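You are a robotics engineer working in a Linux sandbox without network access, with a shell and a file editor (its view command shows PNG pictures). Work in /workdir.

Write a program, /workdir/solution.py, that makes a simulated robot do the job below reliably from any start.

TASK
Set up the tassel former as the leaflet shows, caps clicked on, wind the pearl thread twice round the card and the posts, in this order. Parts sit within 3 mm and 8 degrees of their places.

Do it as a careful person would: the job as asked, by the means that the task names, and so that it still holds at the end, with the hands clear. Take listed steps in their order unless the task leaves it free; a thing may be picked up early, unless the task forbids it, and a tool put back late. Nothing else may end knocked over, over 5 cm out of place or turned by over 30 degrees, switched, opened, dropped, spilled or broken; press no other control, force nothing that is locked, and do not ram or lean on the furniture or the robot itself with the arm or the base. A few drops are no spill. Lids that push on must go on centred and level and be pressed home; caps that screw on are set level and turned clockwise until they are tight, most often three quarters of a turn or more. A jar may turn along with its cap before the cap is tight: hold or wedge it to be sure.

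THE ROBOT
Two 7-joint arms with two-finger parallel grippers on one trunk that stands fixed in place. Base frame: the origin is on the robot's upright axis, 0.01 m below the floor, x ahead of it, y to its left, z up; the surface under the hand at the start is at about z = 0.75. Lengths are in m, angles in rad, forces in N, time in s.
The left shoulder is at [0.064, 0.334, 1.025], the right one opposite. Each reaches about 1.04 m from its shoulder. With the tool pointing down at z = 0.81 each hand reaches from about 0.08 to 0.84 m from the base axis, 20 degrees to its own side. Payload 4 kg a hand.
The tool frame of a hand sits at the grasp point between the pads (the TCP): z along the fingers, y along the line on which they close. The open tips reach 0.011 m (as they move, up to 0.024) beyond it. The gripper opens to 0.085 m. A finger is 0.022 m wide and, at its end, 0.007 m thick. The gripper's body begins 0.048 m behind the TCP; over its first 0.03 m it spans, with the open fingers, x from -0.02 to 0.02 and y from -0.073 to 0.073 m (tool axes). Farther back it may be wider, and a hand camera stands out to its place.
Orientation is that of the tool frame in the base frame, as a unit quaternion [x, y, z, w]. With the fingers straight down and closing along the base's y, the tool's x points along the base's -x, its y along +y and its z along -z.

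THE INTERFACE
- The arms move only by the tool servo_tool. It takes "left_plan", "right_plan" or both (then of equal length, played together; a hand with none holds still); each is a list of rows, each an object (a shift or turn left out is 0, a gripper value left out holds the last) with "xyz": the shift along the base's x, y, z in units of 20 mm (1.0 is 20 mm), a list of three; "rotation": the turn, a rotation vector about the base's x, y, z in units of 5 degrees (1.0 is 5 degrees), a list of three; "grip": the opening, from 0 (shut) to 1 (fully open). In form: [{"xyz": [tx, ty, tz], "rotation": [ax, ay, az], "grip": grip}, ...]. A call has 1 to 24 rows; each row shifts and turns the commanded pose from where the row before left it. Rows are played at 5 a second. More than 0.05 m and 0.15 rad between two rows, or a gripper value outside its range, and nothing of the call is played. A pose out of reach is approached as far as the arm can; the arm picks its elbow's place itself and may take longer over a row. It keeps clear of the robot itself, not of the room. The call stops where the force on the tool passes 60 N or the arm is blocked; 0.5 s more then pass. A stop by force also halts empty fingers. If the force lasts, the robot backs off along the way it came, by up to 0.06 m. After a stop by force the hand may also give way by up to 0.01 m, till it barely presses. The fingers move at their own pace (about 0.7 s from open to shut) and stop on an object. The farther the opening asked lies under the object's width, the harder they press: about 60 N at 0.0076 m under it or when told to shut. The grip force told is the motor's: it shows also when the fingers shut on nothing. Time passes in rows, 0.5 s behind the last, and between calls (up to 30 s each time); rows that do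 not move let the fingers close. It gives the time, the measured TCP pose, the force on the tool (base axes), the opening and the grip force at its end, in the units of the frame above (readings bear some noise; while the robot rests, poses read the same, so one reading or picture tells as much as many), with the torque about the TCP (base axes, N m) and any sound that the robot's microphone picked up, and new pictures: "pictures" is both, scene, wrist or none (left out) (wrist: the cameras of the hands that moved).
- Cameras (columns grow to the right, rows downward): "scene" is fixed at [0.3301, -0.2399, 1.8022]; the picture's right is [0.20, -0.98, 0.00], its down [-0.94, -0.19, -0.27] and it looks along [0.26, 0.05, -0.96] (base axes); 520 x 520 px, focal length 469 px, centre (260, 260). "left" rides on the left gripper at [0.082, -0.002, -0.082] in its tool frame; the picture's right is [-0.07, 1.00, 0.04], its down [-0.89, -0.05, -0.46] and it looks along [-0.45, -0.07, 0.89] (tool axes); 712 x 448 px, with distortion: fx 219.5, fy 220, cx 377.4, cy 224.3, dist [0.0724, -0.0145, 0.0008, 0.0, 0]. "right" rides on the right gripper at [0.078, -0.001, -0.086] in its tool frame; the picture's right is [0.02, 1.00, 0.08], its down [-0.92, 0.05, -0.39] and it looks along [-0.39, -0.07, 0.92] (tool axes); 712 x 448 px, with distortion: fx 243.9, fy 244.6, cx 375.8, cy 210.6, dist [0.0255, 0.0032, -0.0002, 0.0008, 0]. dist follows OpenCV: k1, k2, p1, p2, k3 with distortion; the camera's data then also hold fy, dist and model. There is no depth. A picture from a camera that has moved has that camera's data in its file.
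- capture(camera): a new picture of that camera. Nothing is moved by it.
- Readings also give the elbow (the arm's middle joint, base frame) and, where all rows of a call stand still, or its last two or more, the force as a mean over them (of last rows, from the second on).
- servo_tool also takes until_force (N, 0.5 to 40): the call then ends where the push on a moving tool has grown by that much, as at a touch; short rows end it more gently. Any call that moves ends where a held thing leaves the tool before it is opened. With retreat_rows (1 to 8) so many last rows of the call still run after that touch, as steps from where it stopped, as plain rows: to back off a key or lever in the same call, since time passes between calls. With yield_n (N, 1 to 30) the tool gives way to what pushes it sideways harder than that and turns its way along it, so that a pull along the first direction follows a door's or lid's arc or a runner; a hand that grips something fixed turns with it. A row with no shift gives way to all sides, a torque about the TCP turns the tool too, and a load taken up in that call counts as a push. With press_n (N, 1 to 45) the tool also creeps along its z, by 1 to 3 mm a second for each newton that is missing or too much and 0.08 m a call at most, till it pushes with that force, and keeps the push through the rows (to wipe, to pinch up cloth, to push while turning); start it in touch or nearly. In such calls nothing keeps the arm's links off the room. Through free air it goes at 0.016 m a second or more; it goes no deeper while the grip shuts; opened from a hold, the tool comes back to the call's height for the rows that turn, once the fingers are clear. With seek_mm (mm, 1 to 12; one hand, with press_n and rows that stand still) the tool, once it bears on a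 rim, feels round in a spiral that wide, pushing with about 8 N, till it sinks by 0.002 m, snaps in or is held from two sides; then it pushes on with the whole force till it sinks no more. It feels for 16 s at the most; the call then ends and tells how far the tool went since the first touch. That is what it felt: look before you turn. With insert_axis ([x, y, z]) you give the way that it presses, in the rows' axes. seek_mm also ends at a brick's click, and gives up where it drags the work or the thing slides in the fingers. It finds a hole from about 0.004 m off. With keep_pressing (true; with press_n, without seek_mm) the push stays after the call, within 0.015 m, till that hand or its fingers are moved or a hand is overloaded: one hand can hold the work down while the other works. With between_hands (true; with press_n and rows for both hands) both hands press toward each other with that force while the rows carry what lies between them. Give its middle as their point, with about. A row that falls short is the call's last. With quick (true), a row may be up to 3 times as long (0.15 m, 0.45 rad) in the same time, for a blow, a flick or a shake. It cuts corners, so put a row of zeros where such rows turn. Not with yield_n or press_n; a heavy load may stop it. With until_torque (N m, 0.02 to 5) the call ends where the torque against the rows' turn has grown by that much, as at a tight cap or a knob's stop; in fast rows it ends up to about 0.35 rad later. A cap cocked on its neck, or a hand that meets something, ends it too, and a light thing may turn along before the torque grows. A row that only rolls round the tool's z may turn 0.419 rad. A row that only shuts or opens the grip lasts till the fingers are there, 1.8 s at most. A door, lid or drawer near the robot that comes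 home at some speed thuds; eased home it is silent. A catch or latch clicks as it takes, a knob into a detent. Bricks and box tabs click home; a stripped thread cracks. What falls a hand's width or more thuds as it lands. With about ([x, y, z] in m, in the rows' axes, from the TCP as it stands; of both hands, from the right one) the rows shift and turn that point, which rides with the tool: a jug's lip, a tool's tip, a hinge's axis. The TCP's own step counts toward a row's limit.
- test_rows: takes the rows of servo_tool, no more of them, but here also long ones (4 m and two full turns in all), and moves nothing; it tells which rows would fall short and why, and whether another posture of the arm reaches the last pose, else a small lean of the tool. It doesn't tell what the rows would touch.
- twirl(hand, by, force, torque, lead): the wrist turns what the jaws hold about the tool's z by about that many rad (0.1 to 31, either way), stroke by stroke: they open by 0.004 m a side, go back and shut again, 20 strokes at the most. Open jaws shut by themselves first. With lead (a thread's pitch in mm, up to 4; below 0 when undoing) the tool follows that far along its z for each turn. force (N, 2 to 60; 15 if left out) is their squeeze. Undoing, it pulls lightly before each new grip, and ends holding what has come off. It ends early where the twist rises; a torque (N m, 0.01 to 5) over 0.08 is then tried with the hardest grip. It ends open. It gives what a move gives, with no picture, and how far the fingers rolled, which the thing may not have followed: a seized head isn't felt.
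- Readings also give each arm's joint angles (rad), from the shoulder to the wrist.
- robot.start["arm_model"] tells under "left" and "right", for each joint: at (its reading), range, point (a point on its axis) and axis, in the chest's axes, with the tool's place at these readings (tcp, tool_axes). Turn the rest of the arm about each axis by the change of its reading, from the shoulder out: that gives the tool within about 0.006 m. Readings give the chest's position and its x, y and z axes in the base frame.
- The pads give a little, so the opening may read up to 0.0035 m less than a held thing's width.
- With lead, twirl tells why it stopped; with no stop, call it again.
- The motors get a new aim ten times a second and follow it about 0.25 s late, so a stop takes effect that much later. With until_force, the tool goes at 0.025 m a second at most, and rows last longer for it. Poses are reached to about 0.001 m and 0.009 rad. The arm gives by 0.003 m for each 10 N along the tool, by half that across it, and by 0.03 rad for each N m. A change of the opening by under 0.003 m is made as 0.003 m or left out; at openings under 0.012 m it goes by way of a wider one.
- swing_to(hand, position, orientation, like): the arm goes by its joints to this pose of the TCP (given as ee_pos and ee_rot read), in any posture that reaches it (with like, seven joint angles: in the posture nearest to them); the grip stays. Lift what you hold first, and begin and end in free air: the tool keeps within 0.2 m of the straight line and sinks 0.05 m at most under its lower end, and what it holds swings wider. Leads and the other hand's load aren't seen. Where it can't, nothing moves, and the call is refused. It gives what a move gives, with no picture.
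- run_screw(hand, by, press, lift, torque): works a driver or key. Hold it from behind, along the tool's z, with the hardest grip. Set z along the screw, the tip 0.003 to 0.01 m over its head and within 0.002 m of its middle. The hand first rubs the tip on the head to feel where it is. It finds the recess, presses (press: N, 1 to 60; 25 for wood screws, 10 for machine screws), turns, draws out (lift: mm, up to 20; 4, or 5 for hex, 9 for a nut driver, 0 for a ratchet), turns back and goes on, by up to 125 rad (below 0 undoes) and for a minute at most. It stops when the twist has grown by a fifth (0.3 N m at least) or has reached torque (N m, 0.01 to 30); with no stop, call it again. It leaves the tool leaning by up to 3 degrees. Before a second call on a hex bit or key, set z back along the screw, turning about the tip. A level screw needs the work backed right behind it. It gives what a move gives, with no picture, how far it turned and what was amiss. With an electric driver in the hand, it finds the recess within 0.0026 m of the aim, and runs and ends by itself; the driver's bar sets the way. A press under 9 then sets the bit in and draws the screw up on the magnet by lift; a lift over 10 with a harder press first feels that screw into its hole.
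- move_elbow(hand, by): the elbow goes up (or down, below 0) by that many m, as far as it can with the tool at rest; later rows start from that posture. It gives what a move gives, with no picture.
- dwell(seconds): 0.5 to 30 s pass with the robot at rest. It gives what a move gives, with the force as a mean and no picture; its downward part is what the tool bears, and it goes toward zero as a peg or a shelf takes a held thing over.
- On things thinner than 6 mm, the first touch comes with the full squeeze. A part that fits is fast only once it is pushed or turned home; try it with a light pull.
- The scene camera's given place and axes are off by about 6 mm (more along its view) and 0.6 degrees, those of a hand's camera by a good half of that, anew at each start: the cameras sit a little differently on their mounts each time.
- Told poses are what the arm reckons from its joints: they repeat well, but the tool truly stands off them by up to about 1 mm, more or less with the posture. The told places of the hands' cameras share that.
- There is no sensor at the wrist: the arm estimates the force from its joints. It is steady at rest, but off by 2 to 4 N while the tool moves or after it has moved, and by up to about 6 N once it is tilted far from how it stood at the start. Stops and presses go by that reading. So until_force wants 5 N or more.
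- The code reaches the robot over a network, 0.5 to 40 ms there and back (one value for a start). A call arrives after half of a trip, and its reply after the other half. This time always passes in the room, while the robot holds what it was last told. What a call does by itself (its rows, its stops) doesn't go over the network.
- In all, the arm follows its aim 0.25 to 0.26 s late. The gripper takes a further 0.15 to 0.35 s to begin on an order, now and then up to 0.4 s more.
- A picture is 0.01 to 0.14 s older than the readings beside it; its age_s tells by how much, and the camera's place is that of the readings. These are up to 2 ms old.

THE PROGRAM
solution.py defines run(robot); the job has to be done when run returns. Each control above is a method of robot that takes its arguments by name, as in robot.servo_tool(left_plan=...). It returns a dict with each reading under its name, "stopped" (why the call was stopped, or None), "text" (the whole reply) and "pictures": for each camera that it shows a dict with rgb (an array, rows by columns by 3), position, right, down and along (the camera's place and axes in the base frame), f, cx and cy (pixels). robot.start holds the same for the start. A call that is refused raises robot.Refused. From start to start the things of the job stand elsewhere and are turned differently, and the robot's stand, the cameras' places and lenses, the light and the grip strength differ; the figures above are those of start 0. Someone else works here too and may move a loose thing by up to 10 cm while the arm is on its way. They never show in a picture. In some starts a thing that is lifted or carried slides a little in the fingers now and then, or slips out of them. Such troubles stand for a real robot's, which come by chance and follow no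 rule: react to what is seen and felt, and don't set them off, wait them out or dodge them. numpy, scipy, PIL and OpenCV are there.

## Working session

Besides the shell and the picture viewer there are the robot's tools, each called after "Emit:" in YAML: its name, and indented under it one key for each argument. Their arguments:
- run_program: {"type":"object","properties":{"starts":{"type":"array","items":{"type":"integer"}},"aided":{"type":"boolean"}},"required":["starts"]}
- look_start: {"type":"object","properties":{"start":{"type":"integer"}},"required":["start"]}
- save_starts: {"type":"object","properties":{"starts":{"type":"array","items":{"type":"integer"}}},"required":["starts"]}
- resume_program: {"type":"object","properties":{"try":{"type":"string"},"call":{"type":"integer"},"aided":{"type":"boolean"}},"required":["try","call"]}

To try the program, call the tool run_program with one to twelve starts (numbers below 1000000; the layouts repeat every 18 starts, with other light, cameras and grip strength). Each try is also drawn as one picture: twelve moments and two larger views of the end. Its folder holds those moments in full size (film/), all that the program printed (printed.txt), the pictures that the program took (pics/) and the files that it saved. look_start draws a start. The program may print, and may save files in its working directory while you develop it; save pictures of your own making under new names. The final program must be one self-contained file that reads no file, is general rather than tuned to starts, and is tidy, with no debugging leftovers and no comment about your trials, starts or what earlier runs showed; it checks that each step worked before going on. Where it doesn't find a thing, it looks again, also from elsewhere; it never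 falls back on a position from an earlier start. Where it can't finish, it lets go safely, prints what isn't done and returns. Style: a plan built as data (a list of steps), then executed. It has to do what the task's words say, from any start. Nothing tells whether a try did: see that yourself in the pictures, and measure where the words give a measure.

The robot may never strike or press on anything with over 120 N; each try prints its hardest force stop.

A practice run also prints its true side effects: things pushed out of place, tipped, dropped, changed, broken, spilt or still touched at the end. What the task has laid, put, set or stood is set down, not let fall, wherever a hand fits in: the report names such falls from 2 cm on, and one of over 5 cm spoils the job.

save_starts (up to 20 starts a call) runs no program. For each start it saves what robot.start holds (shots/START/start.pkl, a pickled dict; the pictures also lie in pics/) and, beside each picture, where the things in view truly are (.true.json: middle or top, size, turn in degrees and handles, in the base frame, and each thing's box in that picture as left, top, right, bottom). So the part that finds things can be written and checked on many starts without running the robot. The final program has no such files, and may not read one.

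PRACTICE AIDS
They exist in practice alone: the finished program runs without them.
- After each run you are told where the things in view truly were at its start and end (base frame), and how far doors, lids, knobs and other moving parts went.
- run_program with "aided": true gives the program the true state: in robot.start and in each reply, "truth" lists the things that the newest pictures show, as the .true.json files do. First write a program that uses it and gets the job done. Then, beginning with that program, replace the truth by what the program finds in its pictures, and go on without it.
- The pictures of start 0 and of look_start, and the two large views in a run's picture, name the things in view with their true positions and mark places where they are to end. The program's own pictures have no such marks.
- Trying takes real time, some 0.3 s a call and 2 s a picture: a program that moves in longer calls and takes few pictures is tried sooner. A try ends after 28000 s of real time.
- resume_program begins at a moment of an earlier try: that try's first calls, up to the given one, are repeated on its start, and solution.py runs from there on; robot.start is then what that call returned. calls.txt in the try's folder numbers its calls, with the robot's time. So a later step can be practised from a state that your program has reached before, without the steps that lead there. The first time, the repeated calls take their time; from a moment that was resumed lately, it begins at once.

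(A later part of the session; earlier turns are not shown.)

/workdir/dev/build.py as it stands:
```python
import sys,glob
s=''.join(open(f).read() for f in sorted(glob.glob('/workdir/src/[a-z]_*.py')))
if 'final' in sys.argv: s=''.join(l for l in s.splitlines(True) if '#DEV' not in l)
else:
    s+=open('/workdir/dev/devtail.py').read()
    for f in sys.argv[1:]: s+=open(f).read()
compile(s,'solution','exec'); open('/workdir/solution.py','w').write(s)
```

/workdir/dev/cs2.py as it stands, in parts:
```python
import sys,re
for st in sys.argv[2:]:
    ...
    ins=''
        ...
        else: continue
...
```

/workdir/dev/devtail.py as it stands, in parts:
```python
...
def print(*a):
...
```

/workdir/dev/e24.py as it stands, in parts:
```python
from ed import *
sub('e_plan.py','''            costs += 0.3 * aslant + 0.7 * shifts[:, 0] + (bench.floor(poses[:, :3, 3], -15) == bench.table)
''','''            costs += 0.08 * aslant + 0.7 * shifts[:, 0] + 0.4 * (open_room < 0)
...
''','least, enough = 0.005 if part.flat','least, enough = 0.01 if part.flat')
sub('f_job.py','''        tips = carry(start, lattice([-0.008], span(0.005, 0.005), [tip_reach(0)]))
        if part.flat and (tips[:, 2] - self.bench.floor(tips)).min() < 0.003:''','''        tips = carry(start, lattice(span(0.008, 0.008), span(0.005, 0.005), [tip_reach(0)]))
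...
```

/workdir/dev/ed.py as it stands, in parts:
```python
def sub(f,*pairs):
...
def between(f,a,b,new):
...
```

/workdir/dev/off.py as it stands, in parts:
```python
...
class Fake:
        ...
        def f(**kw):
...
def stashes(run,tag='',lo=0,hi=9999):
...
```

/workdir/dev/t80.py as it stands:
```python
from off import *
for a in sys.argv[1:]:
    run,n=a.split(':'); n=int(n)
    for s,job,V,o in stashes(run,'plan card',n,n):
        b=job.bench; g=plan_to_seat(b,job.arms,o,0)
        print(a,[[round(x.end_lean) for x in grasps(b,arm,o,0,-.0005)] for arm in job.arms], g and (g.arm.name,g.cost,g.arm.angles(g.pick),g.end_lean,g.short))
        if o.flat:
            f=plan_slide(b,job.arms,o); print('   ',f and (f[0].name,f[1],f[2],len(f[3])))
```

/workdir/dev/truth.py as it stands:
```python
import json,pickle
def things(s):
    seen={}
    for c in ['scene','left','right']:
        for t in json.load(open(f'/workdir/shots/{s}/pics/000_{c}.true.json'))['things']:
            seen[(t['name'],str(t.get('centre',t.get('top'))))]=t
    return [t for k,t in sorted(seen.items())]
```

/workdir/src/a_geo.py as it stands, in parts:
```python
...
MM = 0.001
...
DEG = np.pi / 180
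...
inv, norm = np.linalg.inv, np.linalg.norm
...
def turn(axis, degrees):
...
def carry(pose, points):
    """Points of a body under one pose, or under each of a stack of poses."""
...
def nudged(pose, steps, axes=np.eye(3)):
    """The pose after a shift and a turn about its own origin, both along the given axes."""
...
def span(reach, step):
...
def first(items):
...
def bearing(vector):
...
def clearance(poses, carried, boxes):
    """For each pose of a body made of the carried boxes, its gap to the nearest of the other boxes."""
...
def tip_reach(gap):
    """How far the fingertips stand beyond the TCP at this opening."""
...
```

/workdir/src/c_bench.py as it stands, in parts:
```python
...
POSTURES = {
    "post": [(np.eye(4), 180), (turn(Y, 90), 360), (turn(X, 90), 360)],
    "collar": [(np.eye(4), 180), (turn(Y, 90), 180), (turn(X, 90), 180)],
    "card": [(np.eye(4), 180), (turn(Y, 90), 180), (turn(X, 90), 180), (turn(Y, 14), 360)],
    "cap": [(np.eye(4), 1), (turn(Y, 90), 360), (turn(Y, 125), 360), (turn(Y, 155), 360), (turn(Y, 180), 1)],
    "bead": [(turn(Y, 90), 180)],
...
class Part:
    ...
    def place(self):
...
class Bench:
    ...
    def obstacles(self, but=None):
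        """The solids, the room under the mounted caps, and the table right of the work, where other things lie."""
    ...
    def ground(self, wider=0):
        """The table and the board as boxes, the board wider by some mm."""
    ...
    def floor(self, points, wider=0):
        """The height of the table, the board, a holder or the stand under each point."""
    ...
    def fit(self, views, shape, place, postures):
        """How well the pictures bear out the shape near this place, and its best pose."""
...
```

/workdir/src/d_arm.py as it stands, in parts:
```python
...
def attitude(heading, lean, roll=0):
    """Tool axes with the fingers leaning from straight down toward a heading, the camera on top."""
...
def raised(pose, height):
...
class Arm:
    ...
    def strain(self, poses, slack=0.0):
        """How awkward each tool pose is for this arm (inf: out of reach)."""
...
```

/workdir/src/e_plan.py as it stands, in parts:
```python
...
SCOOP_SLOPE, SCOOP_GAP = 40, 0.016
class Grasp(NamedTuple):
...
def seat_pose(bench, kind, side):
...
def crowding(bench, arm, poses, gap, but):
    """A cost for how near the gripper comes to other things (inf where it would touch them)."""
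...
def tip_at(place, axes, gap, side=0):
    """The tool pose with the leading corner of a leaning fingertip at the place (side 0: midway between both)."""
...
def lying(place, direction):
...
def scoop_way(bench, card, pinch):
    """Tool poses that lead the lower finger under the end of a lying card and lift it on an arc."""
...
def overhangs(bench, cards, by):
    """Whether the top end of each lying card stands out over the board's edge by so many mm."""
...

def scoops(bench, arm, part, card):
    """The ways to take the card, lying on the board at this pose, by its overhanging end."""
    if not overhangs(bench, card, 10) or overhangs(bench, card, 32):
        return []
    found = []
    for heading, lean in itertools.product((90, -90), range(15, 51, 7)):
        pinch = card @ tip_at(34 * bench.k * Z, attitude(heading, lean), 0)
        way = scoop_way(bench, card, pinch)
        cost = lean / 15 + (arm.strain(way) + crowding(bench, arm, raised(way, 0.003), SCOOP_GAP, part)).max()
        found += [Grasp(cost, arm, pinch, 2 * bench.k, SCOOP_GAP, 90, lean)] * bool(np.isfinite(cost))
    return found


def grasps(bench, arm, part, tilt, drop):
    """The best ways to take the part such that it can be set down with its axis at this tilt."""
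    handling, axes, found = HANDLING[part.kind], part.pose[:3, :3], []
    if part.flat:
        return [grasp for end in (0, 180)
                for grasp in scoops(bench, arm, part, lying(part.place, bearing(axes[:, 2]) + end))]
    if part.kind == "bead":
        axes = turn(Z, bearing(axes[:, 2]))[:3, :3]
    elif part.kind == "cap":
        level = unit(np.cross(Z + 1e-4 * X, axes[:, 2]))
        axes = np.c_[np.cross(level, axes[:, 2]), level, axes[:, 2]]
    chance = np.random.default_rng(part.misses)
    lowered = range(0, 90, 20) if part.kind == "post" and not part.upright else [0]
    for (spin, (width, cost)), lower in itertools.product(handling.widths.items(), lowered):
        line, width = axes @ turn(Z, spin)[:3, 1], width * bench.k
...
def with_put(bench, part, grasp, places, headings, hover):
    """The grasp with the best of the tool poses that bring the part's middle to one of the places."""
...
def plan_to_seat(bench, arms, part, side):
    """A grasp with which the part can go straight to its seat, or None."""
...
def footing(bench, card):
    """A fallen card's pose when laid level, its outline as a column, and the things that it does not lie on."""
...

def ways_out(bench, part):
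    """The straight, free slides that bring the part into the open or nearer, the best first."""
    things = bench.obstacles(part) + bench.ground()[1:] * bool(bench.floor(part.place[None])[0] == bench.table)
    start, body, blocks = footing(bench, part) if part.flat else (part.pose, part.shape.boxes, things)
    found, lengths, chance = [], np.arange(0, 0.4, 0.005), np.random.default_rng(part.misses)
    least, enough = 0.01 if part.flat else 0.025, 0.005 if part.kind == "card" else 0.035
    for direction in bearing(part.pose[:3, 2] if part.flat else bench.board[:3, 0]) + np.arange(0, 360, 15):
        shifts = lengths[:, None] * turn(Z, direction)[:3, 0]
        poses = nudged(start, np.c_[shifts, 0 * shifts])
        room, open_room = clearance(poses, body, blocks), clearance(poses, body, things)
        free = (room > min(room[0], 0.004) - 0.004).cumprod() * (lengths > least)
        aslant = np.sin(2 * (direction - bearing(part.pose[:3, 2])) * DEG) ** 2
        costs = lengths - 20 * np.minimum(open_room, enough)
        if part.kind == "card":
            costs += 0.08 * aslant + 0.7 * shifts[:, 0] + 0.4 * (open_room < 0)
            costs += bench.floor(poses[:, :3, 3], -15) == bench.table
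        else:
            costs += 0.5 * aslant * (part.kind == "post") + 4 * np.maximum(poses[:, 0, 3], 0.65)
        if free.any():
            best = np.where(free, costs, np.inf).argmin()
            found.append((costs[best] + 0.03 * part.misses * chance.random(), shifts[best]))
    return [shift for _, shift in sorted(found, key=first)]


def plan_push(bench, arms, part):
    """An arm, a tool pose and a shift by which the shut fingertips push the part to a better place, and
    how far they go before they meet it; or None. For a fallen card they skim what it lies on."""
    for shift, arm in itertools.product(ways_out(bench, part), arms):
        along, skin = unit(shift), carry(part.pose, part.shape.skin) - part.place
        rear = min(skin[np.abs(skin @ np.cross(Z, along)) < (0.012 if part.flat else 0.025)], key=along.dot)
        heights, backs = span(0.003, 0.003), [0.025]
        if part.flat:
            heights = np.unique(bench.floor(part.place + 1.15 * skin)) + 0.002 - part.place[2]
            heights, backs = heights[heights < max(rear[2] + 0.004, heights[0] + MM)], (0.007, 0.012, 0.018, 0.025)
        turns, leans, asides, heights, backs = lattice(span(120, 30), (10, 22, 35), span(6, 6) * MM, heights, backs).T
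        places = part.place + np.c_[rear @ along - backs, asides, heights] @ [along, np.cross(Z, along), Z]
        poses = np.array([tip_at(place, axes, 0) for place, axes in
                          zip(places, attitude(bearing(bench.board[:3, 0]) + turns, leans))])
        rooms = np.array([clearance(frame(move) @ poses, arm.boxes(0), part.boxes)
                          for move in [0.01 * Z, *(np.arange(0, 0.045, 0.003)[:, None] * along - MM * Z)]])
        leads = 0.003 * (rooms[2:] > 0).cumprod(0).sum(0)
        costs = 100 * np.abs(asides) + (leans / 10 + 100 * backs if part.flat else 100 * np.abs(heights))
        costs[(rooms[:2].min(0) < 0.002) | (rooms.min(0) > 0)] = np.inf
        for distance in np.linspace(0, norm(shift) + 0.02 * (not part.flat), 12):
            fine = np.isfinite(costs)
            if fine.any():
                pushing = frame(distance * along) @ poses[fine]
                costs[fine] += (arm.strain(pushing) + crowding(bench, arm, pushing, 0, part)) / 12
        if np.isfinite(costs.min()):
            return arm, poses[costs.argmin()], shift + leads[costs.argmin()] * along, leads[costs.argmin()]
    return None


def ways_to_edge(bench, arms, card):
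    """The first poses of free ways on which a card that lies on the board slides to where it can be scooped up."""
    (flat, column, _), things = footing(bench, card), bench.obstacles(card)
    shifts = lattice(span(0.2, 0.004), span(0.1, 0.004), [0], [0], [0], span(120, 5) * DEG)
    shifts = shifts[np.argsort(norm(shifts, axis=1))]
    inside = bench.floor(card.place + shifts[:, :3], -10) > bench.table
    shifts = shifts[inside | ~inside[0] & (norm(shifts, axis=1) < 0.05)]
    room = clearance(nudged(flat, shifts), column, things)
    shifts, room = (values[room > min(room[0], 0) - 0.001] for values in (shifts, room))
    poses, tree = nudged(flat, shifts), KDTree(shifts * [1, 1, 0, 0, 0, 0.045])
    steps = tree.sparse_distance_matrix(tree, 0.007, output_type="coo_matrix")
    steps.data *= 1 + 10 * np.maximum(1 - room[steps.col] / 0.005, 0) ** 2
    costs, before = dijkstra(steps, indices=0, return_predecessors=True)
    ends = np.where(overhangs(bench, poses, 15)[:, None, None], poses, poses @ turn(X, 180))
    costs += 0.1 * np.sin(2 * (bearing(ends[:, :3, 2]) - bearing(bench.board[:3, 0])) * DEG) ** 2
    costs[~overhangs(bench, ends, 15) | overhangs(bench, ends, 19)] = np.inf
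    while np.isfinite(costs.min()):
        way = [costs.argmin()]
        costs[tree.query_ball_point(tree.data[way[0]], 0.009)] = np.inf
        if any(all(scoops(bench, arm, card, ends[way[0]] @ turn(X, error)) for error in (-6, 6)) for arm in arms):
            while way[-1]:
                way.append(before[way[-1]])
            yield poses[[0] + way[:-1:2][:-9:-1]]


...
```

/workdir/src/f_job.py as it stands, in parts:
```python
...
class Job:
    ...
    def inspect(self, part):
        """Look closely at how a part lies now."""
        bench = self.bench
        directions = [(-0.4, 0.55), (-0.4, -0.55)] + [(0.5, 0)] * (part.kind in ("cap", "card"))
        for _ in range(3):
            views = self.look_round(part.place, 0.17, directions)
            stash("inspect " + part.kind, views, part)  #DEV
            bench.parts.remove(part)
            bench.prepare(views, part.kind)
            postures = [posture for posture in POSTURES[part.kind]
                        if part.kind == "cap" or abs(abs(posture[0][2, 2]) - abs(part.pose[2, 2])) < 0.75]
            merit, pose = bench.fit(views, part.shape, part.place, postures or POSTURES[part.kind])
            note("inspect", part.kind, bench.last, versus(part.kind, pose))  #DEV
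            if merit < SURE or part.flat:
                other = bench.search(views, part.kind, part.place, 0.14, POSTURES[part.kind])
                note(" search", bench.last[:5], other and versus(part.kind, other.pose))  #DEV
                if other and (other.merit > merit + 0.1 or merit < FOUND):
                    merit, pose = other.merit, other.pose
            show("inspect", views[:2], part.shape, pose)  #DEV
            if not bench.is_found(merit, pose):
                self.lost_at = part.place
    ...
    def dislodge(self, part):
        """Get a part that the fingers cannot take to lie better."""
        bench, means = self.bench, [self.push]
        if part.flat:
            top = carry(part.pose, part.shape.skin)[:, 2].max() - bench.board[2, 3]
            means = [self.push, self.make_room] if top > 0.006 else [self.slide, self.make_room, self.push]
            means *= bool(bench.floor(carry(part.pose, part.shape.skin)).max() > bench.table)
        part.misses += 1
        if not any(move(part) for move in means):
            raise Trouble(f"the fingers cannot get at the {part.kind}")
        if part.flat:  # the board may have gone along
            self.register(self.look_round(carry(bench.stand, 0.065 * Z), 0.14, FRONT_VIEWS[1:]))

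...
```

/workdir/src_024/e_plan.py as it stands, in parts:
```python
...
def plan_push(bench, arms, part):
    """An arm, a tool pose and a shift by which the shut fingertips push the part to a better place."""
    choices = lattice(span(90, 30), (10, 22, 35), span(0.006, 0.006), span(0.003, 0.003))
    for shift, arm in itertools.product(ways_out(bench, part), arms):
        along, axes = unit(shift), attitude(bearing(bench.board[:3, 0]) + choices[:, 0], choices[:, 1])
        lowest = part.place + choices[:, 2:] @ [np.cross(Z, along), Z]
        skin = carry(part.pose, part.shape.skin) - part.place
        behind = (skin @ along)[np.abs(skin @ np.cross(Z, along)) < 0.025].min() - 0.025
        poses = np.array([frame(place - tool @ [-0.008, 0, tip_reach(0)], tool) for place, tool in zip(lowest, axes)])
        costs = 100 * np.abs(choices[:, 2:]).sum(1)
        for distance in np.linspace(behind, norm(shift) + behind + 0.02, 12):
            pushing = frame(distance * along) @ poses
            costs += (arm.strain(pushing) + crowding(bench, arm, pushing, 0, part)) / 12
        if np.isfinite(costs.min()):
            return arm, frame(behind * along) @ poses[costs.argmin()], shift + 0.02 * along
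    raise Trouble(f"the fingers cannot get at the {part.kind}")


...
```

```bash
cd /workdir/dev; cat > e26.py <<'EOF'
from ed import *
sub('f_job.py','''            postures = [posture for posture in POSTURES[part.kind]
                        if part.kind == "cap" or abs(abs(posture[0][2, 2]) - abs(part.pose[2, 2])) < 0.75]
            merit, pose = bench.fit(views, part.shape, part.place, postures or POSTURES[part.kind])
''','''            postures = POSTURES[part.kind]
            if part.kind != "cap":
                postures = [posture for posture in postures[:3] if abs(posture[0][2, 2] - abs(part.pose[2, 2])) < 0.75]
            merit, pose = bench.fit(views, part.shape, part.place, postures or POSTURES[part.kind])
''')
sub('e_plan.py','''        heights, backs = span(0.003, 0.003), [0.025]
''','''        heights, backs, asides = span(0.003, 0.003), [0.025], span(0.018 if part.kind == "card" else 0.006, 0.006)
''','(10, 22, 35), span(6, 6) * MM, heights','(10, 22, 35), asides, heights')
EOF
python3 e26.py; python3 t84.py | tail -1; python3 build.py multidrop.py
```

```text
('right', array([ 41.92, -67.65,  80.76]), array([-38.98,   1.12,   0.  ]), np.float64(0.009000000000000001)) [  6.92 -41.22  55.33]
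```

Emit:
run_program:
  starts: [22,27,24,25,23]
  aided: true

```text
start 22: the program ran to its end; ended at 1094 s after 475 calls; force stops 0; side effects: none; picture: runs/032_start22/film.png
truly, at the start (base frame, m): grooved post middle [0.78, -0.223, 0.81], turned 94.0 degrees; post collar middle [0.668, 0.103, 0.756], turned 102.0 degrees; grooved post middle [0.763, -0.299, 0.81], turned 77.0 degrees; post collar middle [0.619, -0.188, 0.756], turned -172.0 degrees; laminate former card middle [0.71, -0.261, 0.79], turned -86.0 degrees; red post cap middle [0.568, -0.143, 0.749], turned -53.0 degrees; red post cap middle [0.638, -0.115, 0.759], turned -67.0 degrees; pearl thread middle [0.779, 0.268, 0.744]; card top [0.707, -0.051, 0.827], turned 108.0 degrees; teal end bead middle [0.671, 0.353, 0.75], turned 85.0 degrees; winding stand middle [0.716, -0.079, 0.768], turned -72.0 degrees; maroon winding board middle [0.701, -0.096, 0.754], turned -86.0 degrees
truly, at the end (base frame, m): grooved post middle [0.724, -0.105, 0.825], turned 108.0 degrees; post collar middle [0.724, -0.105, 0.792], turned 108.0 degrees; grooved post middle [0.706, -0.05, 0.825], turned 107.0 degrees; post collar middle [0.706, -0.05, 0.792], turned 108.0 degrees; laminate former card middle [0.715, -0.078, 0.837], turned 108.0 degrees; red post cap middle [0.568, -0.143, 0.749], turned -53.0 degrees; red post cap middle [0.638, -0.115, 0.759], turned -67.0 degrees; pearl thread middle [0.779, 0.268, 0.744]; card top [0.706, -0.05, 0.827], turned 108.0 degrees; teal end bead middle [0.671, 0.353, 0.75], turned 85.0 degrees; pink kurti middle [0.761, -0.626, 0.772], its own corners (two of the hem, then the upper outer ends) [[0.751, -0.548, 0.742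], [0.765, -0.619, 0.742], [0.667, -0.683, 0.741], [0.834, -0.566, 0.741]], the middle of its top edge [0.745, -0.712, 0.745], 20% lying open
TEST: fingers opened on purpose at way 94
card in the grooves: the card slipped out of the fingers
TEST: fingers opened on purpose at way 230
card in the grooves: the card slipped out of the fingers
card in the grooves: the right arm did not get where it should
The former is set up and the thread is wound twice round it.

start 27: the program ran to its end; ended at 852 s after 344 calls; force stops 0; side effects: none; picture: runs/032_start27/film.png
truly, at the start (base frame, m): grooved post middle [0.699, -0.367, 0.803], turned 92.0 degrees; post collar middle [0.573, 0.049, 0.74], turned 78.0 degrees; grooved post middle [0.701, -0.431, 0.803], turned 92.0 degrees; post collar middle [0.493, -0.194, 0.746], turned 8.0 degrees; laminate former card middle [0.628, -0.401, 0.783], turned -88.0 degrees; red post cap middle [0.561, -0.488, 0.743], turned 156.0 degrees; red post cap middle [0.498, -0.331, 0.743], turned -2.0 degrees; pearl thread middle [0.682, 0.109, 0.739]; card top [0.614, -0.216, 0.82], turned 102.0 degrees; teal end bead middle [0.533, 0.159, 0.742], turned 145.0 degrees
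truly, at the end (base frame, m): grooved post middle [0.626, -0.273, 0.819], turned 102.0 degrees; post collar middle [0.627, -0.273, 0.785], turned 102.0 degrees; grooved post middle [0.614, -0.216, 0.819], turned 103.0 degrees; post collar middle [0.614, -0.216, 0.785], turned -77.0 degrees; laminate former card middle [0.607, -0.497, 0.741], turned 25.0 degrees; red post cap middle [0.563, -0.486, 0.743], turned 159.0 degrees; red post cap middle [0.498, -0.331, 0.743], turned -2.0 degrees; pearl thread middle [0.682, 0.109, 0.739]; card top [0.614, -0.216, 0.82], turned 102.0 degrees; winding stand middle [0.62, -0.245, 0.762], turned -78.0 degrees; maroon winding board middle [0.627, -0.236, 0.748], turned -88.0 degrees; pink kurti middle [0.661, -0.769, 0.766], its own corners (two of the hem, then the upper outer ends) [[0.654, -0.69, 0.736], [0.664, -0.762, 0.735], [0.564, -0.821, 0.735], [0.736, -0.712, 0.735]], the middle of its top edge [0.64, -0.853, 0.739], 20% lying open; former leaflet middle [0.877, -0.296, 0.867], turned -91.0 degrees; teal end bead middle [0.533, 0.159, 0.742], turned 145.0 degrees
TEST: fingers opened on purpose at way 97
card in the grooves: the card slipped out of the fingers
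ne 1949, in mount
    grasp = self.fetch(kind, lambda part: plan_to_seat(bench, self.arms, part, side))
  File "solution.py", line 1859, in fetch
    self.dislodge(part)
    ~~~~~~~~~~~~~^^^^^^
  File "solution.py", line 2206, in _dislodge2
    return _dislodge(job, part)
  File "solution.py", line 1836, in dislodge
    if not any(move(part) for move in means):
           ~~~^^^^^^^^^^^^^^^^^^^^^^^^^^^^^^
  File "solution.py", line 1836, in <genexpr>
    if not any(move(part) for move in means):
               ~~~~^^^^^^
  File "solution.py", line 2198, in _slide2
    if _S['slides'] > 9: raise RuntimeError('enough')
                         ^^^^^^^^^^^^^^^^^^^^^^^^^^^^
RuntimeError: enough

start 24: the program ran to its end; ended at 876 s after 371 calls; force stops 0; side effects: none; picture: runs/032_start24/film.png
truly, at the start (base frame, m): grooved post middle [0.704, -0.286, 0.806], turned 74.0 degrees; post collar middle [0.678, 0.093, 0.751], turned 139.0 degrees; grooved post middle [0.727, -0.344, 0.806], turned 89.0 degrees; post collar middle [0.53, -0.288, 0.75], turned -67.0 degrees; laminate former card middle [0.658, -0.312, 0.787], turned -91.0 degrees; red post cap middle [0.595, -0.183, 0.757], turned 62.0 degrees; red post cap middle [0.686, -0.405, 0.748], turned 171.0 degrees; pearl thread middle [0.726, 0.164, 0.743]; card top [0.688, -0.124, 0.823], turned 88.0 degrees; maroon winding board middle [0.665, -0.151, 0.752], turned -91.0 degrees; winding stand middle [0.687, -0.152, 0.766], turned -92.0 degrees; teal end bead middle [0.634, 0.253, 0.749], turned 129.0 degrees; pink kurti middle [0.671, -0.685, 0.771], its own corners (two of the hem, then the upper outer ends) [[0.668, -0.605, 0.741], [0.675, -0.678, 0.74], [0.571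, -0.732, 0.74], [0.749, -0.632, 0.74]], the middle of its top edge [0.646, -0.768, 0.744], 20% lying open
truly, at the end (base frame, m): grooved post middle [0.686, -0.18, 0.822], turned 87.0 degrees; post collar middle [0.686, -0.18, 0.789], turned 87.0 degrees; grooved post middle [0.688, -0.124, 0.822], turned 87.0 degrees; post collar middle [0.687, -0.123, 0.789], turned -93.0 degrees; laminate former card middle [0.618, -0.361, 0.75], turned -4.0 degrees; red post cap middle [0.594, -0.183, 0.757], turned 62.0 degrees; red post cap middle [0.686, -0.405, 0.748], turned 171.0 degrees; pearl thread middle [0.726, 0.164, 0.743]; card top [0.688, -0.124, 0.823], turned 88.0 degrees; maroon winding board middle [0.665, -0.151, 0.752], turned -91.0 degrees; winding stand middle [0.687, -0.152, 0.766], turned -92.0 degrees; pink kurti middle [0.671, -0.685, 0.771], its own corners (two of the hem, then the upper outer ends) [[0.668, -0.605, 0.741], [0.675, -0.678, 0.74], [0.571, -0.732, 0.74], [0.749, -0.632, 0.74]], the middle of its top edge [0.646, -0.768, 0.744], 20% lying open; former leaflet middle [0.907, -0.18, 0.872], turned -92.0 degrees
TEST: fingers opened on purpose at way 74
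card in the grooves: the card slipped out of the fingers
card in the grooves: the card does not come to lie as needed
ne 1949, in mount
    grasp = self.fetch(kind, lambda part: plan_to_seat(bench, self.arms, part, side))
  File "solution.py", line 1859, in fetch
    self.dislodge(part)
    ~~~~~~~~~~~~~^^^^^^
  File "solution.py", line 2206, in _dislodge2
    return _dislodge(job, part)
  File "solution.py", line 1836, in dislodge
    if not any(move(part) for move in means):
           ~~~^^^^^^^^^^^^^^^^^^^^^^^^^^^^^^
  File "solution.py", line 1836, in <genexpr>
    if not any(move(part) for move in means):
               ~~~~^^^^^^
  File "solution.py", line 2198, in _slide2
    if _S['slides'] > 9: raise RuntimeError('enough')
                         ^^^^^^^^^^^^^^^^^^^^^^^^^^^^
RuntimeError: enough

start 25: the program ran to its end; ended at 1159 s after 497 calls; force stops 0; side effects: none; picture: runs/032_start25/film.png
truly, at the start (base frame, m): grooved post middle [0.729, -0.201, 0.811], turned 89.0 degrees; post collar middle [0.571, -0.165, 0.761], turned -65.0 degrees; grooved post middle [0.735, -0.234, 0.811], turned 100.0 degrees; post collar middle [0.58, 0.187, 0.751], turned -98.0 degrees; laminate former card middle [0.661, -0.231, 0.792], turned -91.0 degrees; red post cap middle [0.728, -0.391, 0.754], turned -98.0 degrees; red post cap middle [0.643, -0.355, 0.754], turned -3.0 degrees; pearl thread middle [0.779, 0.29, 0.749]; card top [0.666, -0.064, 0.828], turned 95.0 degrees; teal end bead middle [0.601, 0.337, 0.755], turned 128.0 degrees; winding stand middle [0.669, -0.092, 0.772], turned -85.0 degrees; maroon winding board middle [0.666, -0.074, 0.759], turned -91.0 degrees; pink kurti middle [0.727, -0.63, 0.777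], its own corners (two of the hem, then the upper outer ends) [[0.717, -0.552, 0.747], [0.73, -0.623, 0.747], [0.632, -0.686, 0.747], [0.8, -0.571, 0.747]], the middle of its top edge [0.71, -0.716, 0.751], 20% lying open
truly, at the end (base frame, m): grooved post middle [0.666, -0.064, 0.826], turned 95.0 degrees; post collar middle [0.666, -0.063, 0.794], turned -85.0 degrees; grooved post middle [0.671, -0.12, 0.826], turned 95.0 degrees; post collar middle [0.671, -0.119, 0.794], turned -85.0 degrees; laminate former card middle [0.68, -0.277, 0.764], turned -67.0 degrees; red post cap middle [0.728, -0.391, 0.754], turned -98.0 degrees; red post cap middle [0.643, -0.355, 0.754], turned -3.0 degrees; pearl thread middle [0.779, 0.29, 0.749]; card top [0.666, -0.064, 0.828], turned 95.0 degrees; winding stand middle [0.669, -0.092, 0.772], turned -85.0 degrees; maroon winding board middle [0.666, -0.074, 0.759], turned -91.0 degrees; teal end bead middle [0.601, 0.337, 0.755], turned 128.0 degrees; former leaflet middle [0.933, -0.037, 0.878], turned -89.0 degrees; pink kurti middle [0.727, -0.63, 0.777], its own corners (two of the hem, then the upper outer ends) [[0.717, -0.552, 0.747], [0.73, -0.623, 0.747], [0.632, -0.686, 0.747], [0.8, -0.571, 0.747]], the middle of its top edge [0.71, -0.716, 0.751], 20% lying open
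TEST: fingers opened on purpose at way 83
card in the grooves: the card slipped out of the fingers
card in the grooves: the card does not come to lie as needed
card in the grooves: the card does not come to lie as needed
ck (most recent call last):
  File "solution.py", line 2172, in run
    try: _run(_Rec(robot))
         ~~~~^^^^^^^^^^^^^
  File "solution.py", line 2095, in run
    attempt(job, step, step.do)
    ~~~~~~~^^^^^^^^^^^^^^^^^^^^
  File "solution.py", line 2083, in attempt
    return action(job, *step.arguments)
  File "solution.py", line 1949, in mount
    grasp = self.fetch(kind, lambda part: plan_to_seat(bench, self.arms, part, side))
  File "solution.py", line 1859, in fetch
    self.dislodge(part)
    ~~~~~~~~~~~~~^^^^^^
  File "solution.py", line 2205, in _dislodge2
    if _S['dis'] > 20: raise RuntimeError('enough')
                       ^^^^^^^^^^^^^^^^^^^^^^^^^^^^
RuntimeError: enough

start 23: the program ran to its end; ended at 1132 s after 443 calls; force stops 0; side effects: none; picture: runs/032_start23/film.png
truly, at the start (base frame, m): grooved post middle [0.721, -0.301, 0.814], turned 102.0 degrees; post collar middle [0.572, 0.047, 0.759], turned 112.0 degrees; grooved post middle [0.685, -0.402, 0.814], turned 84.0 degrees; post collar middle [0.586, -0.015, 0.761], turned -67.0 degrees; laminate former card middle [0.643, -0.354, 0.794], turned -97.0 degrees; red post cap middle [0.528, -0.463, 0.754], turned 84.0 degrees; red post cap middle [0.546, -0.073, 0.754], turned 60.0 degrees; pearl thread middle [0.913, 0.178, 0.748]; card top [0.688, -0.172, 0.831], turned 73.0 degrees; winding stand middle [0.679, -0.2, 0.772], turned -107.0 degrees; maroon winding board middle [0.665, -0.191, 0.759], turned -97.0 degrees
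truly, at the end (base frame, m): grooved post middle [0.671, -0.228, 0.83], turned 73.0 degrees; post collar middle [0.689, -0.172, 0.796], turned 73.0 degrees; grooved post middle [0.688, -0.172, 0.83], turned 73.0 degrees; post collar middle [0.67, -0.228, 0.796], turned -107.0 degrees; laminate former card middle [0.561, -0.251, 0.756], turned 82.0 degrees; red post cap middle [0.528, -0.463, 0.754], turned 84.0 degrees; red post cap middle [0.546, -0.073, 0.754], turned 60.0 degrees; pearl thread middle [0.913, 0.178, 0.748]; card top [0.688, -0.172, 0.831], turned 73.0 degrees; maroon winding board middle [0.665, -0.19, 0.759], turned -97.0 degrees; winding stand middle [0.679, -0.2, 0.772], turned -107.0 degrees; former leaflet middle [0.921, -0.268, 0.878], turned -98.0 degrees; teal end bead middle [0.833, 0.348, 0.754], turned 64.0 degrees
TEST: fingers opened on purpose at way 40
card in the grooves: the card slipped out of the fingers
TEST: fingers opened on purpose at way 191
card in the grooves: the card slipped out of the fingers
card in the grooves: the card does not come to lie as needed
ne 1949, in mount
    grasp = self.fetch(kind, lambda part: plan_to_seat(bench, self.arms, part, side))
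  File "solution.py", line 1859, in fetch
    self.dislodge(part)
    ~~~~~~~~~~~~~^^^^^^
  File "solution.py", line 2206, in _dislodge2
    return _dislodge(job, part)
  File "solution.py", line 1836, in dislodge
    if not any(move(part) for move in means):
           ~~~^^^^^^^^^^^^^^^^^^^^^^^^^^^^^^
  File "solution.py", line 1836, in <genexpr>
    if not any(move(part) for move in means):
               ~~~~^^^^^^
  File "solution.py", line 2198, in _slide2
    if _S['slides'] > 9: raise RuntimeError('enough')
                         ^^^^^^^^^^^^^^^^^^^^^^^^^^^^
RuntimeError: enough
```

```bash
cd /workdir/dev; cp -r ../src ../src_032; python3 cs2.py 032 27 24 25 23 | sed 's/^\(#[0-9]*\) .* S[0-9.]* <.* t\([0-9/]*\)>/\1 t\2/' | cut -c1-80
```

```text
===== 27
#164 [0.58] <0 0 -0 y-0 t2/2> | plan True right 0.94 [91
 | #172 !! TEST: fingers opened on purpose at way 97
 | #175 !! the card slipped out of the fingers
#195 t81/105 | r cage.05 (-45, -282)->(-24, -262) -63->-63
#211 t82/98 | r cage.08 (-20, -258)->(-27, -217) 26->26
#231 t82/98 | r cage.08 (-20, -259)->(-23, -227) 26->26
#252 t82/98 | r cage.08 (-20, -259)->(-27, -218) 26->26
#272 t82/98 | r cage.08 (-20, -260)->(-19, -236) 26->26
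#287 t82/97 | r cage.08 (-20, -260)->(-19, -235) 26->26
#301 t82/97 | r cage.08 (-20, -260)->(-16, -244) 26->26
#315 t82/97 | r cage.08 (-20, -261)->(-16, -244) 26->26
#330 t82/97 | r cage.08 (-20, -261)->(-16, -245) 26->26
#344 t83/97 | #344 !! ne 1949, in mount
===== 24
#153 [0.70] <-0 -0 -0 y-1 t2/2> | plan True right 0.89 [88
 | #160 !! TEST: fingers opened on purpose at way 74
 | #163 !! the card slipped out of the fingers
#181 [0.13 0.01] <-1 0 -3 y-4 t114/117> | push right [23 -208 36] [28 10] [-42 1
#199 t90/90 | r cage.08 (-28, -198)->(-36, -208) 3->-7
#212 t90/90 | r press.04 (-41, -200)->(-74, -221) 2->-72
#240 t90/90 | r press.04 (-33, -203)->(-69, -230) 2->-73
#269 t90/90 | r cage.08 (-30, -207)->(-38, -217) 2->-8
 | #272  led [2.7 4.0 1.11] [-1.30 -0.90 2.6] stopped in row 4 (right han
#282 t90/90 | r cage.08 (-30, -208)->(-38, -218) 1->-9
#296 t90/90 | r cage.08 (-31, -213)->(-44, -220) -1->-21
#309 t90/90 | r cage.08 (-31, -215)->(-44, -231) -2->-22
#322 t90/90 | r cage.08 (-48, -215)->(-59, -223) 178->143
#338 t90/90 | r press.04 (-35, -218)->(-89, -233) -3->-83
 | #354 !! the card does not come to lie as needed
#371 t90/90 | #371 !! ne 1949, in mount
===== 25
#178 [0.64] <0 -0 -0 y-0 t2/2> | plan True right 0.99 [88
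 | #186 !! TEST: fingers opened on purpose at way 83
 | #189 !! the card slipped out of the fingers
#207 t91/92 | push right [60 -118 20] [-0 10] [-66 -66 0] 24
#228 t89/89 | push right [91 -174 20] [-30 10] [-88 -14 0] 15
#247 t78/78 | push right [54 -180 20] [29 10] [-16 -6 0] 3
#260 t78/78 | push right [54 -179 20] [29 10] [-16 -6 0] 3
#273 t78/78 | push right [54 -179 20] [29 10] [-16 -6 0] 3
#286 t78/78 | push right [54 -179 20] [29 10] [-16 -6 0] 3
#300 t78/78 | push right [54 -180 20] [29 10] [-16 -6 0] 3
#313 t78/78 | push right [71 -227 20] [-0 10] [-17 -2 0] 3
#327 t78/78 | push right [54 -179 20] [29 10] [-16 -6 0] 3
#340 t78/78 | push right [54 -179 20] [29 10] [-16 -6 0] 3
 | #347 !! the card does not come to lie as needed
#358 t78/78 | push right [54 -180 20] [29 10] [-16 -6 0] 3
#372 t78/78 | push right [54 -179 20] [29 10] [-16 -7 0] 3
#385 t78/78 | push right [53 -180 20] [29 10] [-16 -7 0] 3
#398 t78/78 | push right [53 -179 20] [29 10] [-16 -7 0] 3
#411 t78/78 | push right [53 -179 20] [29 10] [-16 -7 0] 3
#425 t78/78 | push right [71 -227 20] [-30 10] [-20 -2 0] 6
#439 t78/78 | push right [54 -180 20] [29 10] [-16 -7 0] 3
#452 t78/78 | push right [53 -179 20] [29 10] [-16 -7 0] 3
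#465 t78/78 | push right [53 -179 20] [29 10] [-16 -7 0] 3
#478 t78/78 | push right [71 -227 20] [-0 10] [-17 -2 0] 3
 | #486 !! the card does not come to lie as needed
#497 t78/78 | #497 !! ck (most recent call last):
===== 23
#146 [0.63] <-0 0 -1 y-0 t2/3> | plan True right 0.84 [83
 | #154 !! TEST: fingers opened on purpose at way 40
 | #157 !! the card slipped out of the fingers
#178 [0.01 0.72] <-0 0 -1 y-1 t80/100> | plan True right 4.0 [82.
 | #186 !! TEST: fingers opened on purpose at way 191
 | #189 !! the card slipped out of the fingers
#211 t105/105 | push right [85 -115 20] [83 22] [-122 42 0] 0
#233 t78/102 | push right [70 -112 20] [83 22] [-110 41 0] 3
#253 t91/99 | push right [64 -104 2] [-6 10] [-14 1 0] 0
#269 t90/90 | r press.04 (5, -119)->(-64, -102) 85->75
#293 t90/90 | r cage.08 (-62, -90)->(-96, -82) 81->81
#309 t91/90 | r cage.08 (-94, -86)->(-98, -87) 82->82
#326 t89/90 | r cage.05 (-106, -95)->(-107, -83) 172->172
#343 t90/90 | r cage.05 (-106, -84)->(-107, -72) 172->172
#362 t90/90 | r cage.05 (-107, -76)->(-105, -88) 172->172
#381 t91/90 | r cage.05 (-106, -85)->(-107, -73) 172->172
 | #393 !! the card does not come to lie as needed
#405 t90/90 | r cage.05 (-106, -73)->(-105, -86) 172->172
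#424 t91/90 | r cage.05 (-106, -84)->(-107, -72) 172->172
#443 t90/90 | #443 !! ne 1949, in mount
```

```bash
cd /workdir/dev; cat > e27.py <<'EOF'
from ed import *
sub('e_plan.py','0.03 * part.misses * chance.random()','0.02 * part.misses ** 2 * chance.random()')
sub('f_job.py','''            top = carry(part.pose, part.shape.skin)[:, 2].max() - bench.board[2, 3]
            means = [self.push, self.make_room] if top > 0.006 else [self.slide, self.make_room, self.push]
            means *= bool(bench.floor(carry(part.pose, part.shape.skin)).max() > bench.table)
''','''            skin = carry(part.pose, part.shape.skin)
            propped = np.abs(skin[:, 2] - bench.board[2, 3]).max() > 0.006
            means = [self.push, self.make_room] if propped else [self.slide, self.make_room, self.push]
            means *= bool(bench.floor(skin).max() > bench.table)
''')
EOF
grep -q "propped = " ../src/f_job.py || python3 e27.py; cat > t85.py <<'EOF'
from off import *
import warnings; warnings.simplefilter('ignore')
for s,job,V,o in stashes('032_23','plan card',300,365):
    b=job.bench; L=[lying(o.place,bearing(o.pose[:3,2])+e) for e in (0,180)]
    print(s['n'],carry(inv(b.board),o.place)/b.k,[[by for by in (8,10,15,19,25,32) if overhangs(b,P,by)] for P in L],[[(x.end_lean,round(float(x.cost),1)) for x in grasps(b,arm,o,0,-.0005)] for arm in job.arms])
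seat=seat_pose(b,'card',0)
for arm in job.arms:
    for g in grasps(b,arm,o,0,0)[:4]:
        print(arm.name,g.end_lean,[with_put(b,o,g,[seat[:3,3]+sh*Z],bearing(seat[:3,0])+np.array([90,270]),.095-sh).cost for sh in (0,.015)])
for s,job,V,o in stashes('032_27','plan card',195,211):
    b=job.bench; f=plan_push(b,job.arms,o); print(carry(inv(b.board),o.place)/b.k,f and (carry(inv(b.board)@f[1],[-.008,0,tip_reach(0)])/b.k,f[2]*1000))
EOF
python3 t85.py | sed 's/np.float64//g'
```

```text
309 [-94.15 -94.66   2.32] [[8, 10], []] [[], [(15, 1.2), (22, 1.7), (29, 2.5), (36, 3.6)]]
326 [-97.51 -95.08   2.02] [[8, 10, 15], []] [[], [(15, 1.2), (22, 1.7), (29, 2.5), (36, 3.5)]]
343 [-97.55 -84.62   2.19] [[], [8, 10, 15]] [[], [(15, 1.2), (22, 1.7), (29, 2.5), (36, 3.6)]]
362 [-98.44 -75.59   1.96] [[8, 10, 15], []] [[], [(15, 1.2), (22, 1.7), (29, 2.5)]]
left 15 [(inf), (inf)]
left 22 [(inf), (inf)]
left 29 [(inf), (inf)]
[ -48.88 -274.56   -2.13] (array([ -16.11, -259.13,   -7.96]), array([-56.19, -28.48,   0.  ]))
[ -27.35 -261.71   -2.04] (array([ -35.51, -212.47,    2.04]), array([  6.72, -34.35,   0.  ]))
```

```bash
cd /workdir/dev; cat > e28.py <<'EOF'
from ed import *
between('e_plan.py','def scoops(','def grasps(','''def scoops(bench, arm, card):
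    """The ways to take a card that lies on the board by its overhanging end."""
    found = []
    for end, heading, lean in itertools.product((0, 180), (90, -90), range(15, 51, 7)):
        pose = lying(card.place, bearing(card.pose[:3, 2]) + end)
        if overhangs(bench, pose, 10) and not overhangs(bench, pose, 32):
            pinch = pose @ tip_at(34 * bench.k * Z, attitude(heading, lean), 0)
            way = scoop_way(bench, pose, pinch)
            cost = lean / 15 + (arm.strain(way) + crowding(bench, arm, raised(way, 0.003), SCOOP_GAP, card)).max()
            found.append(Grasp(cost, arm, pinch, 2 * bench.k, SCOOP_GAP, 90, lean))
    return [grasp for grasp in found if np.isfinite(grasp.cost)]


''')
sub('e_plan.py','''        return [grasp for end in (0, 180)
                for grasp in scoops(bench, arm, part, lying(part.place, bearing(axes[:, 2]) + end))]
''','''        return scoops(bench, arm, part)
''','''    while np.isfinite(costs.min()):
        way = [''','''    cleared = copy.copy(bench)
    cleared.parts = [part for part in bench.parts if part is not card]
    while np.isfinite(costs.min()):
        way = [''','''        if any(all(scoops(bench, arm, card, ends[way[0]] @ turn(X, error)) for error in (-6, 6)) for arm in arms):
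''','''        if all(plan_to_seat(cleared, arms, Part("card", card.shape, ends[way[0]] @ turn(X, error)), 0)
               for error in (-6, 6)):
''')
between('e_plan.py','def ways_out(','def plan_push(','''def ways_out(bench, part):
    """The straight, free slides that bring the part into the open or nearer, the best first.

    A card has to end on the board, from whose edge it can be taken.
    """
    things, is_card = bench.obstacles(part), part.kind == "card"
    if not is_card and bench.floor(part.place[None])[0] == bench.table:
        things += bench.ground()[1:]
    start, body, blocks = footing(bench, part) if part.flat else (part.pose, part.shape.boxes, things)
    found, lengths, chance = [], np.arange(0, 0.4, 0.005), np.random.default_rng(part.misses)
    for direction in bearing(part.pose[:3, 2] if part.flat else bench.board[:3, 0]) + np.arange(0, 360, 15):
        shifts = lengths[:, None] * turn(Z, direction)[:3, 0]
        poses = nudged(start, np.c_[shifts, 0 * shifts])
        room, open_room = clearance(poses, body, blocks), clearance(poses, body, things)
        free = (room > min(room[0], 0.004) - 0.004).cumprod() * (lengths > (0.01 if part.flat else 0.025))
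        aslant = np.sin(2 * (direction - bearing(part.pose[:3, 2])) * DEG) ** 2
        costs = lengths - 20 * np.minimum(open_room, 0.005 if is_card else 0.035)
        if is_card:
            costs += 0.08 * aslant + 0.7 * shifts[:, 0] + 0.4 * (open_room < 0)
            free *= bench.floor(poses[:, :3, 3], -15) > bench.table
        else:
            costs += 0.5 * aslant * (part.kind == "post") + 4 * np.maximum(poses[:, 0, 3], 0.65)
        if free.any():
            best = np.where(free, costs, np.inf).argmin()
            found.append((costs[best] + 0.02 * part.misses ** 2 * chance.random(), shifts[best]))
    return [shift for _, shift in sorted(found, key=first)]


''')
EOF
grep -q "cleared = " ../src/e_plan.py || python3 e28.py; python3 t85.py | tail -2 | sed 's/np.float64//g'; time python3 t80.py 032_23:269 032_23:293 032_23:326 030_20:237 2>/dev/null | sed 's/np.float64//g'
```

```text
[ -48.88 -274.56   -2.13] (array([ -47.41, -330.3 ,   -7.96]), array([ 4.24, 77.88,  0.  ]))
[ -27.35 -261.71   -2.04] (array([ -19.2 , -310.95,   -7.96]), array([-8.26, 42.2 ,  0.  ]))
032_23:269 [[], []] None
    ('right', 0.044, np.True_, 9)
032_23:293 [[], []] None
    ('right', (0.08361560510468172), False, 4)
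032_23:326 [[], [15, 22, 29, 36]] None
    ('right', (0.052169363062809025), False, 7)
030_20:237 [[29], [15, 22, 29, 36, 43]] ('left', (3.3421559543727994), array([-100.38,   -0.  ,   90.  ]), 29, 0)
    ('left', (0.08044440714439839), False, 3)
real	0m28.503s
user	0m28.039s
sys	0m1.527s
```

```bash
cd /workdir/dev; head -c 1500 t70.py; echo; echo ------; tail -12 mock.py; python3 build.py multidrop.py
```

```text
# Monte Carlo: chains of plans, with pushes; zone trench|near|any
from off import *
kind=sys.argv[1]; N=int(sys.argv[2]); zone=sys.argv[3]; rng=np.random.default_rng(5); tot=[0,0,0]
def settle_(b,part,pose):
    z=pose[:3,2]
    if kind=='bead': R=turn(Z,70)@turn(Y,90)
    elif abs(z[2])>.8: R=turn(Z,bearing(pose[:3,0]))@turn(X,180*(z[2]<0))
    else: R=turn(Z,bearing(z))@turn(Y,90)@turn(Z,90*(abs(pose[2,1])>.7))
    return b.rested(part.shape,(frame(pose[:3,3])@R)[None])[0]
for run in sys.argv[4:]:
  for s,job,V,part in list(stashes(run,'plan '+kind))[-1:]:
    b=job.bench; res=[]; bad=[]; t0=time.time()
    plan=(lambda: cheapest(grasps(b,job.right,part,0,0))) if kind=='bead' else (lambda: plan_to_seat(b,job.arms,part,1))
    for _ in range(3000):
        if len(res)>=N: break
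        x0,x1,y0,y1=dict(trench=(125,185,-230,150),near=(-80,115,-230,110),any=(-260,160,-350,330))[zone]
        loc=np.r_[rng.uniform(x0,x1),rng.uniform(y0,y1),0]
        be=rng.uniform(0,360); tilt=rng.choice(dict(cap=[0,90,90,160,180],collar=[90,0,0]).get(kind,[90]))
        part.pose=b.rested(part.shape,(frame(carry(b.board,loc*b.k))@turn(Z,be)@turn(Y,tilt)@turn(Z,90*(rng.random()<.3)))[None])[0]; part.misses=0; part.laid=False
        if clearance(part.pose[None],part.shape.boxes,[x for q in b.parts if q is not part for x in q.boxes]+b.leaflet)[0]<0: continue
        first_=np.r_[loc[:2],be,angle(part.pose[:3,2],Z)].astype(int).tolist(); chain=[]
        for laid in range(7):
            g=direc
------
    G.update(support=lambda v,s,p:np.ones(len(p)),refine=lambda v,s,p,*a:p,climb=lambda v,s,p,*a,**k:p[0],note=(lambda *a:print(*a) if a[0] in os.environ.get('N',' plan,==,watch').split(',') else 0) if verbose else note)
    nop=lambda *a,**k:None
    Bench.discover=classmethod(lambda c,v:b); Bench.find_leaflet=lambda *a:True; Bench.calibrate=Bench.prepare=Bench.search=Job.register=Job.measure_hold=nop
    allp=list(b.parts); Bench.fit=lambda self,v,sh,place,post:(1,(lambda p:self.rested(sh,p.pose[None])[0] if p.kind in ROUND else p.pose)(min(allp,key=lambda p:norm(p.place-place))))
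    Bench.gap_is_open=lambda *a:False; Bench.strands=lambda *a:2
    def look(a):
        if verbose==2: print('  look',a.name,carry(a.pose,a.eye)-b.stand[:3,3],a.angles(a.pose),a.read('joint angles'))
        return 1
    Arm.look=look
    m=Mock(s); t0=time.time(); run(m); print(s,'calls',m.n,'elbows',m.elbows,'rows',m.rows,'low elbow %.2f near %.2f'%(m.low,m.near),m.bad[:2],'dq',np.sort(m.dq)[-3:],round(time.time()-t0),flush=True)
if __name__=='__main__':
    for s in sys.argv[1:]: rehearse(int(s),verbose=int(os.environ.get('V',0)))
```

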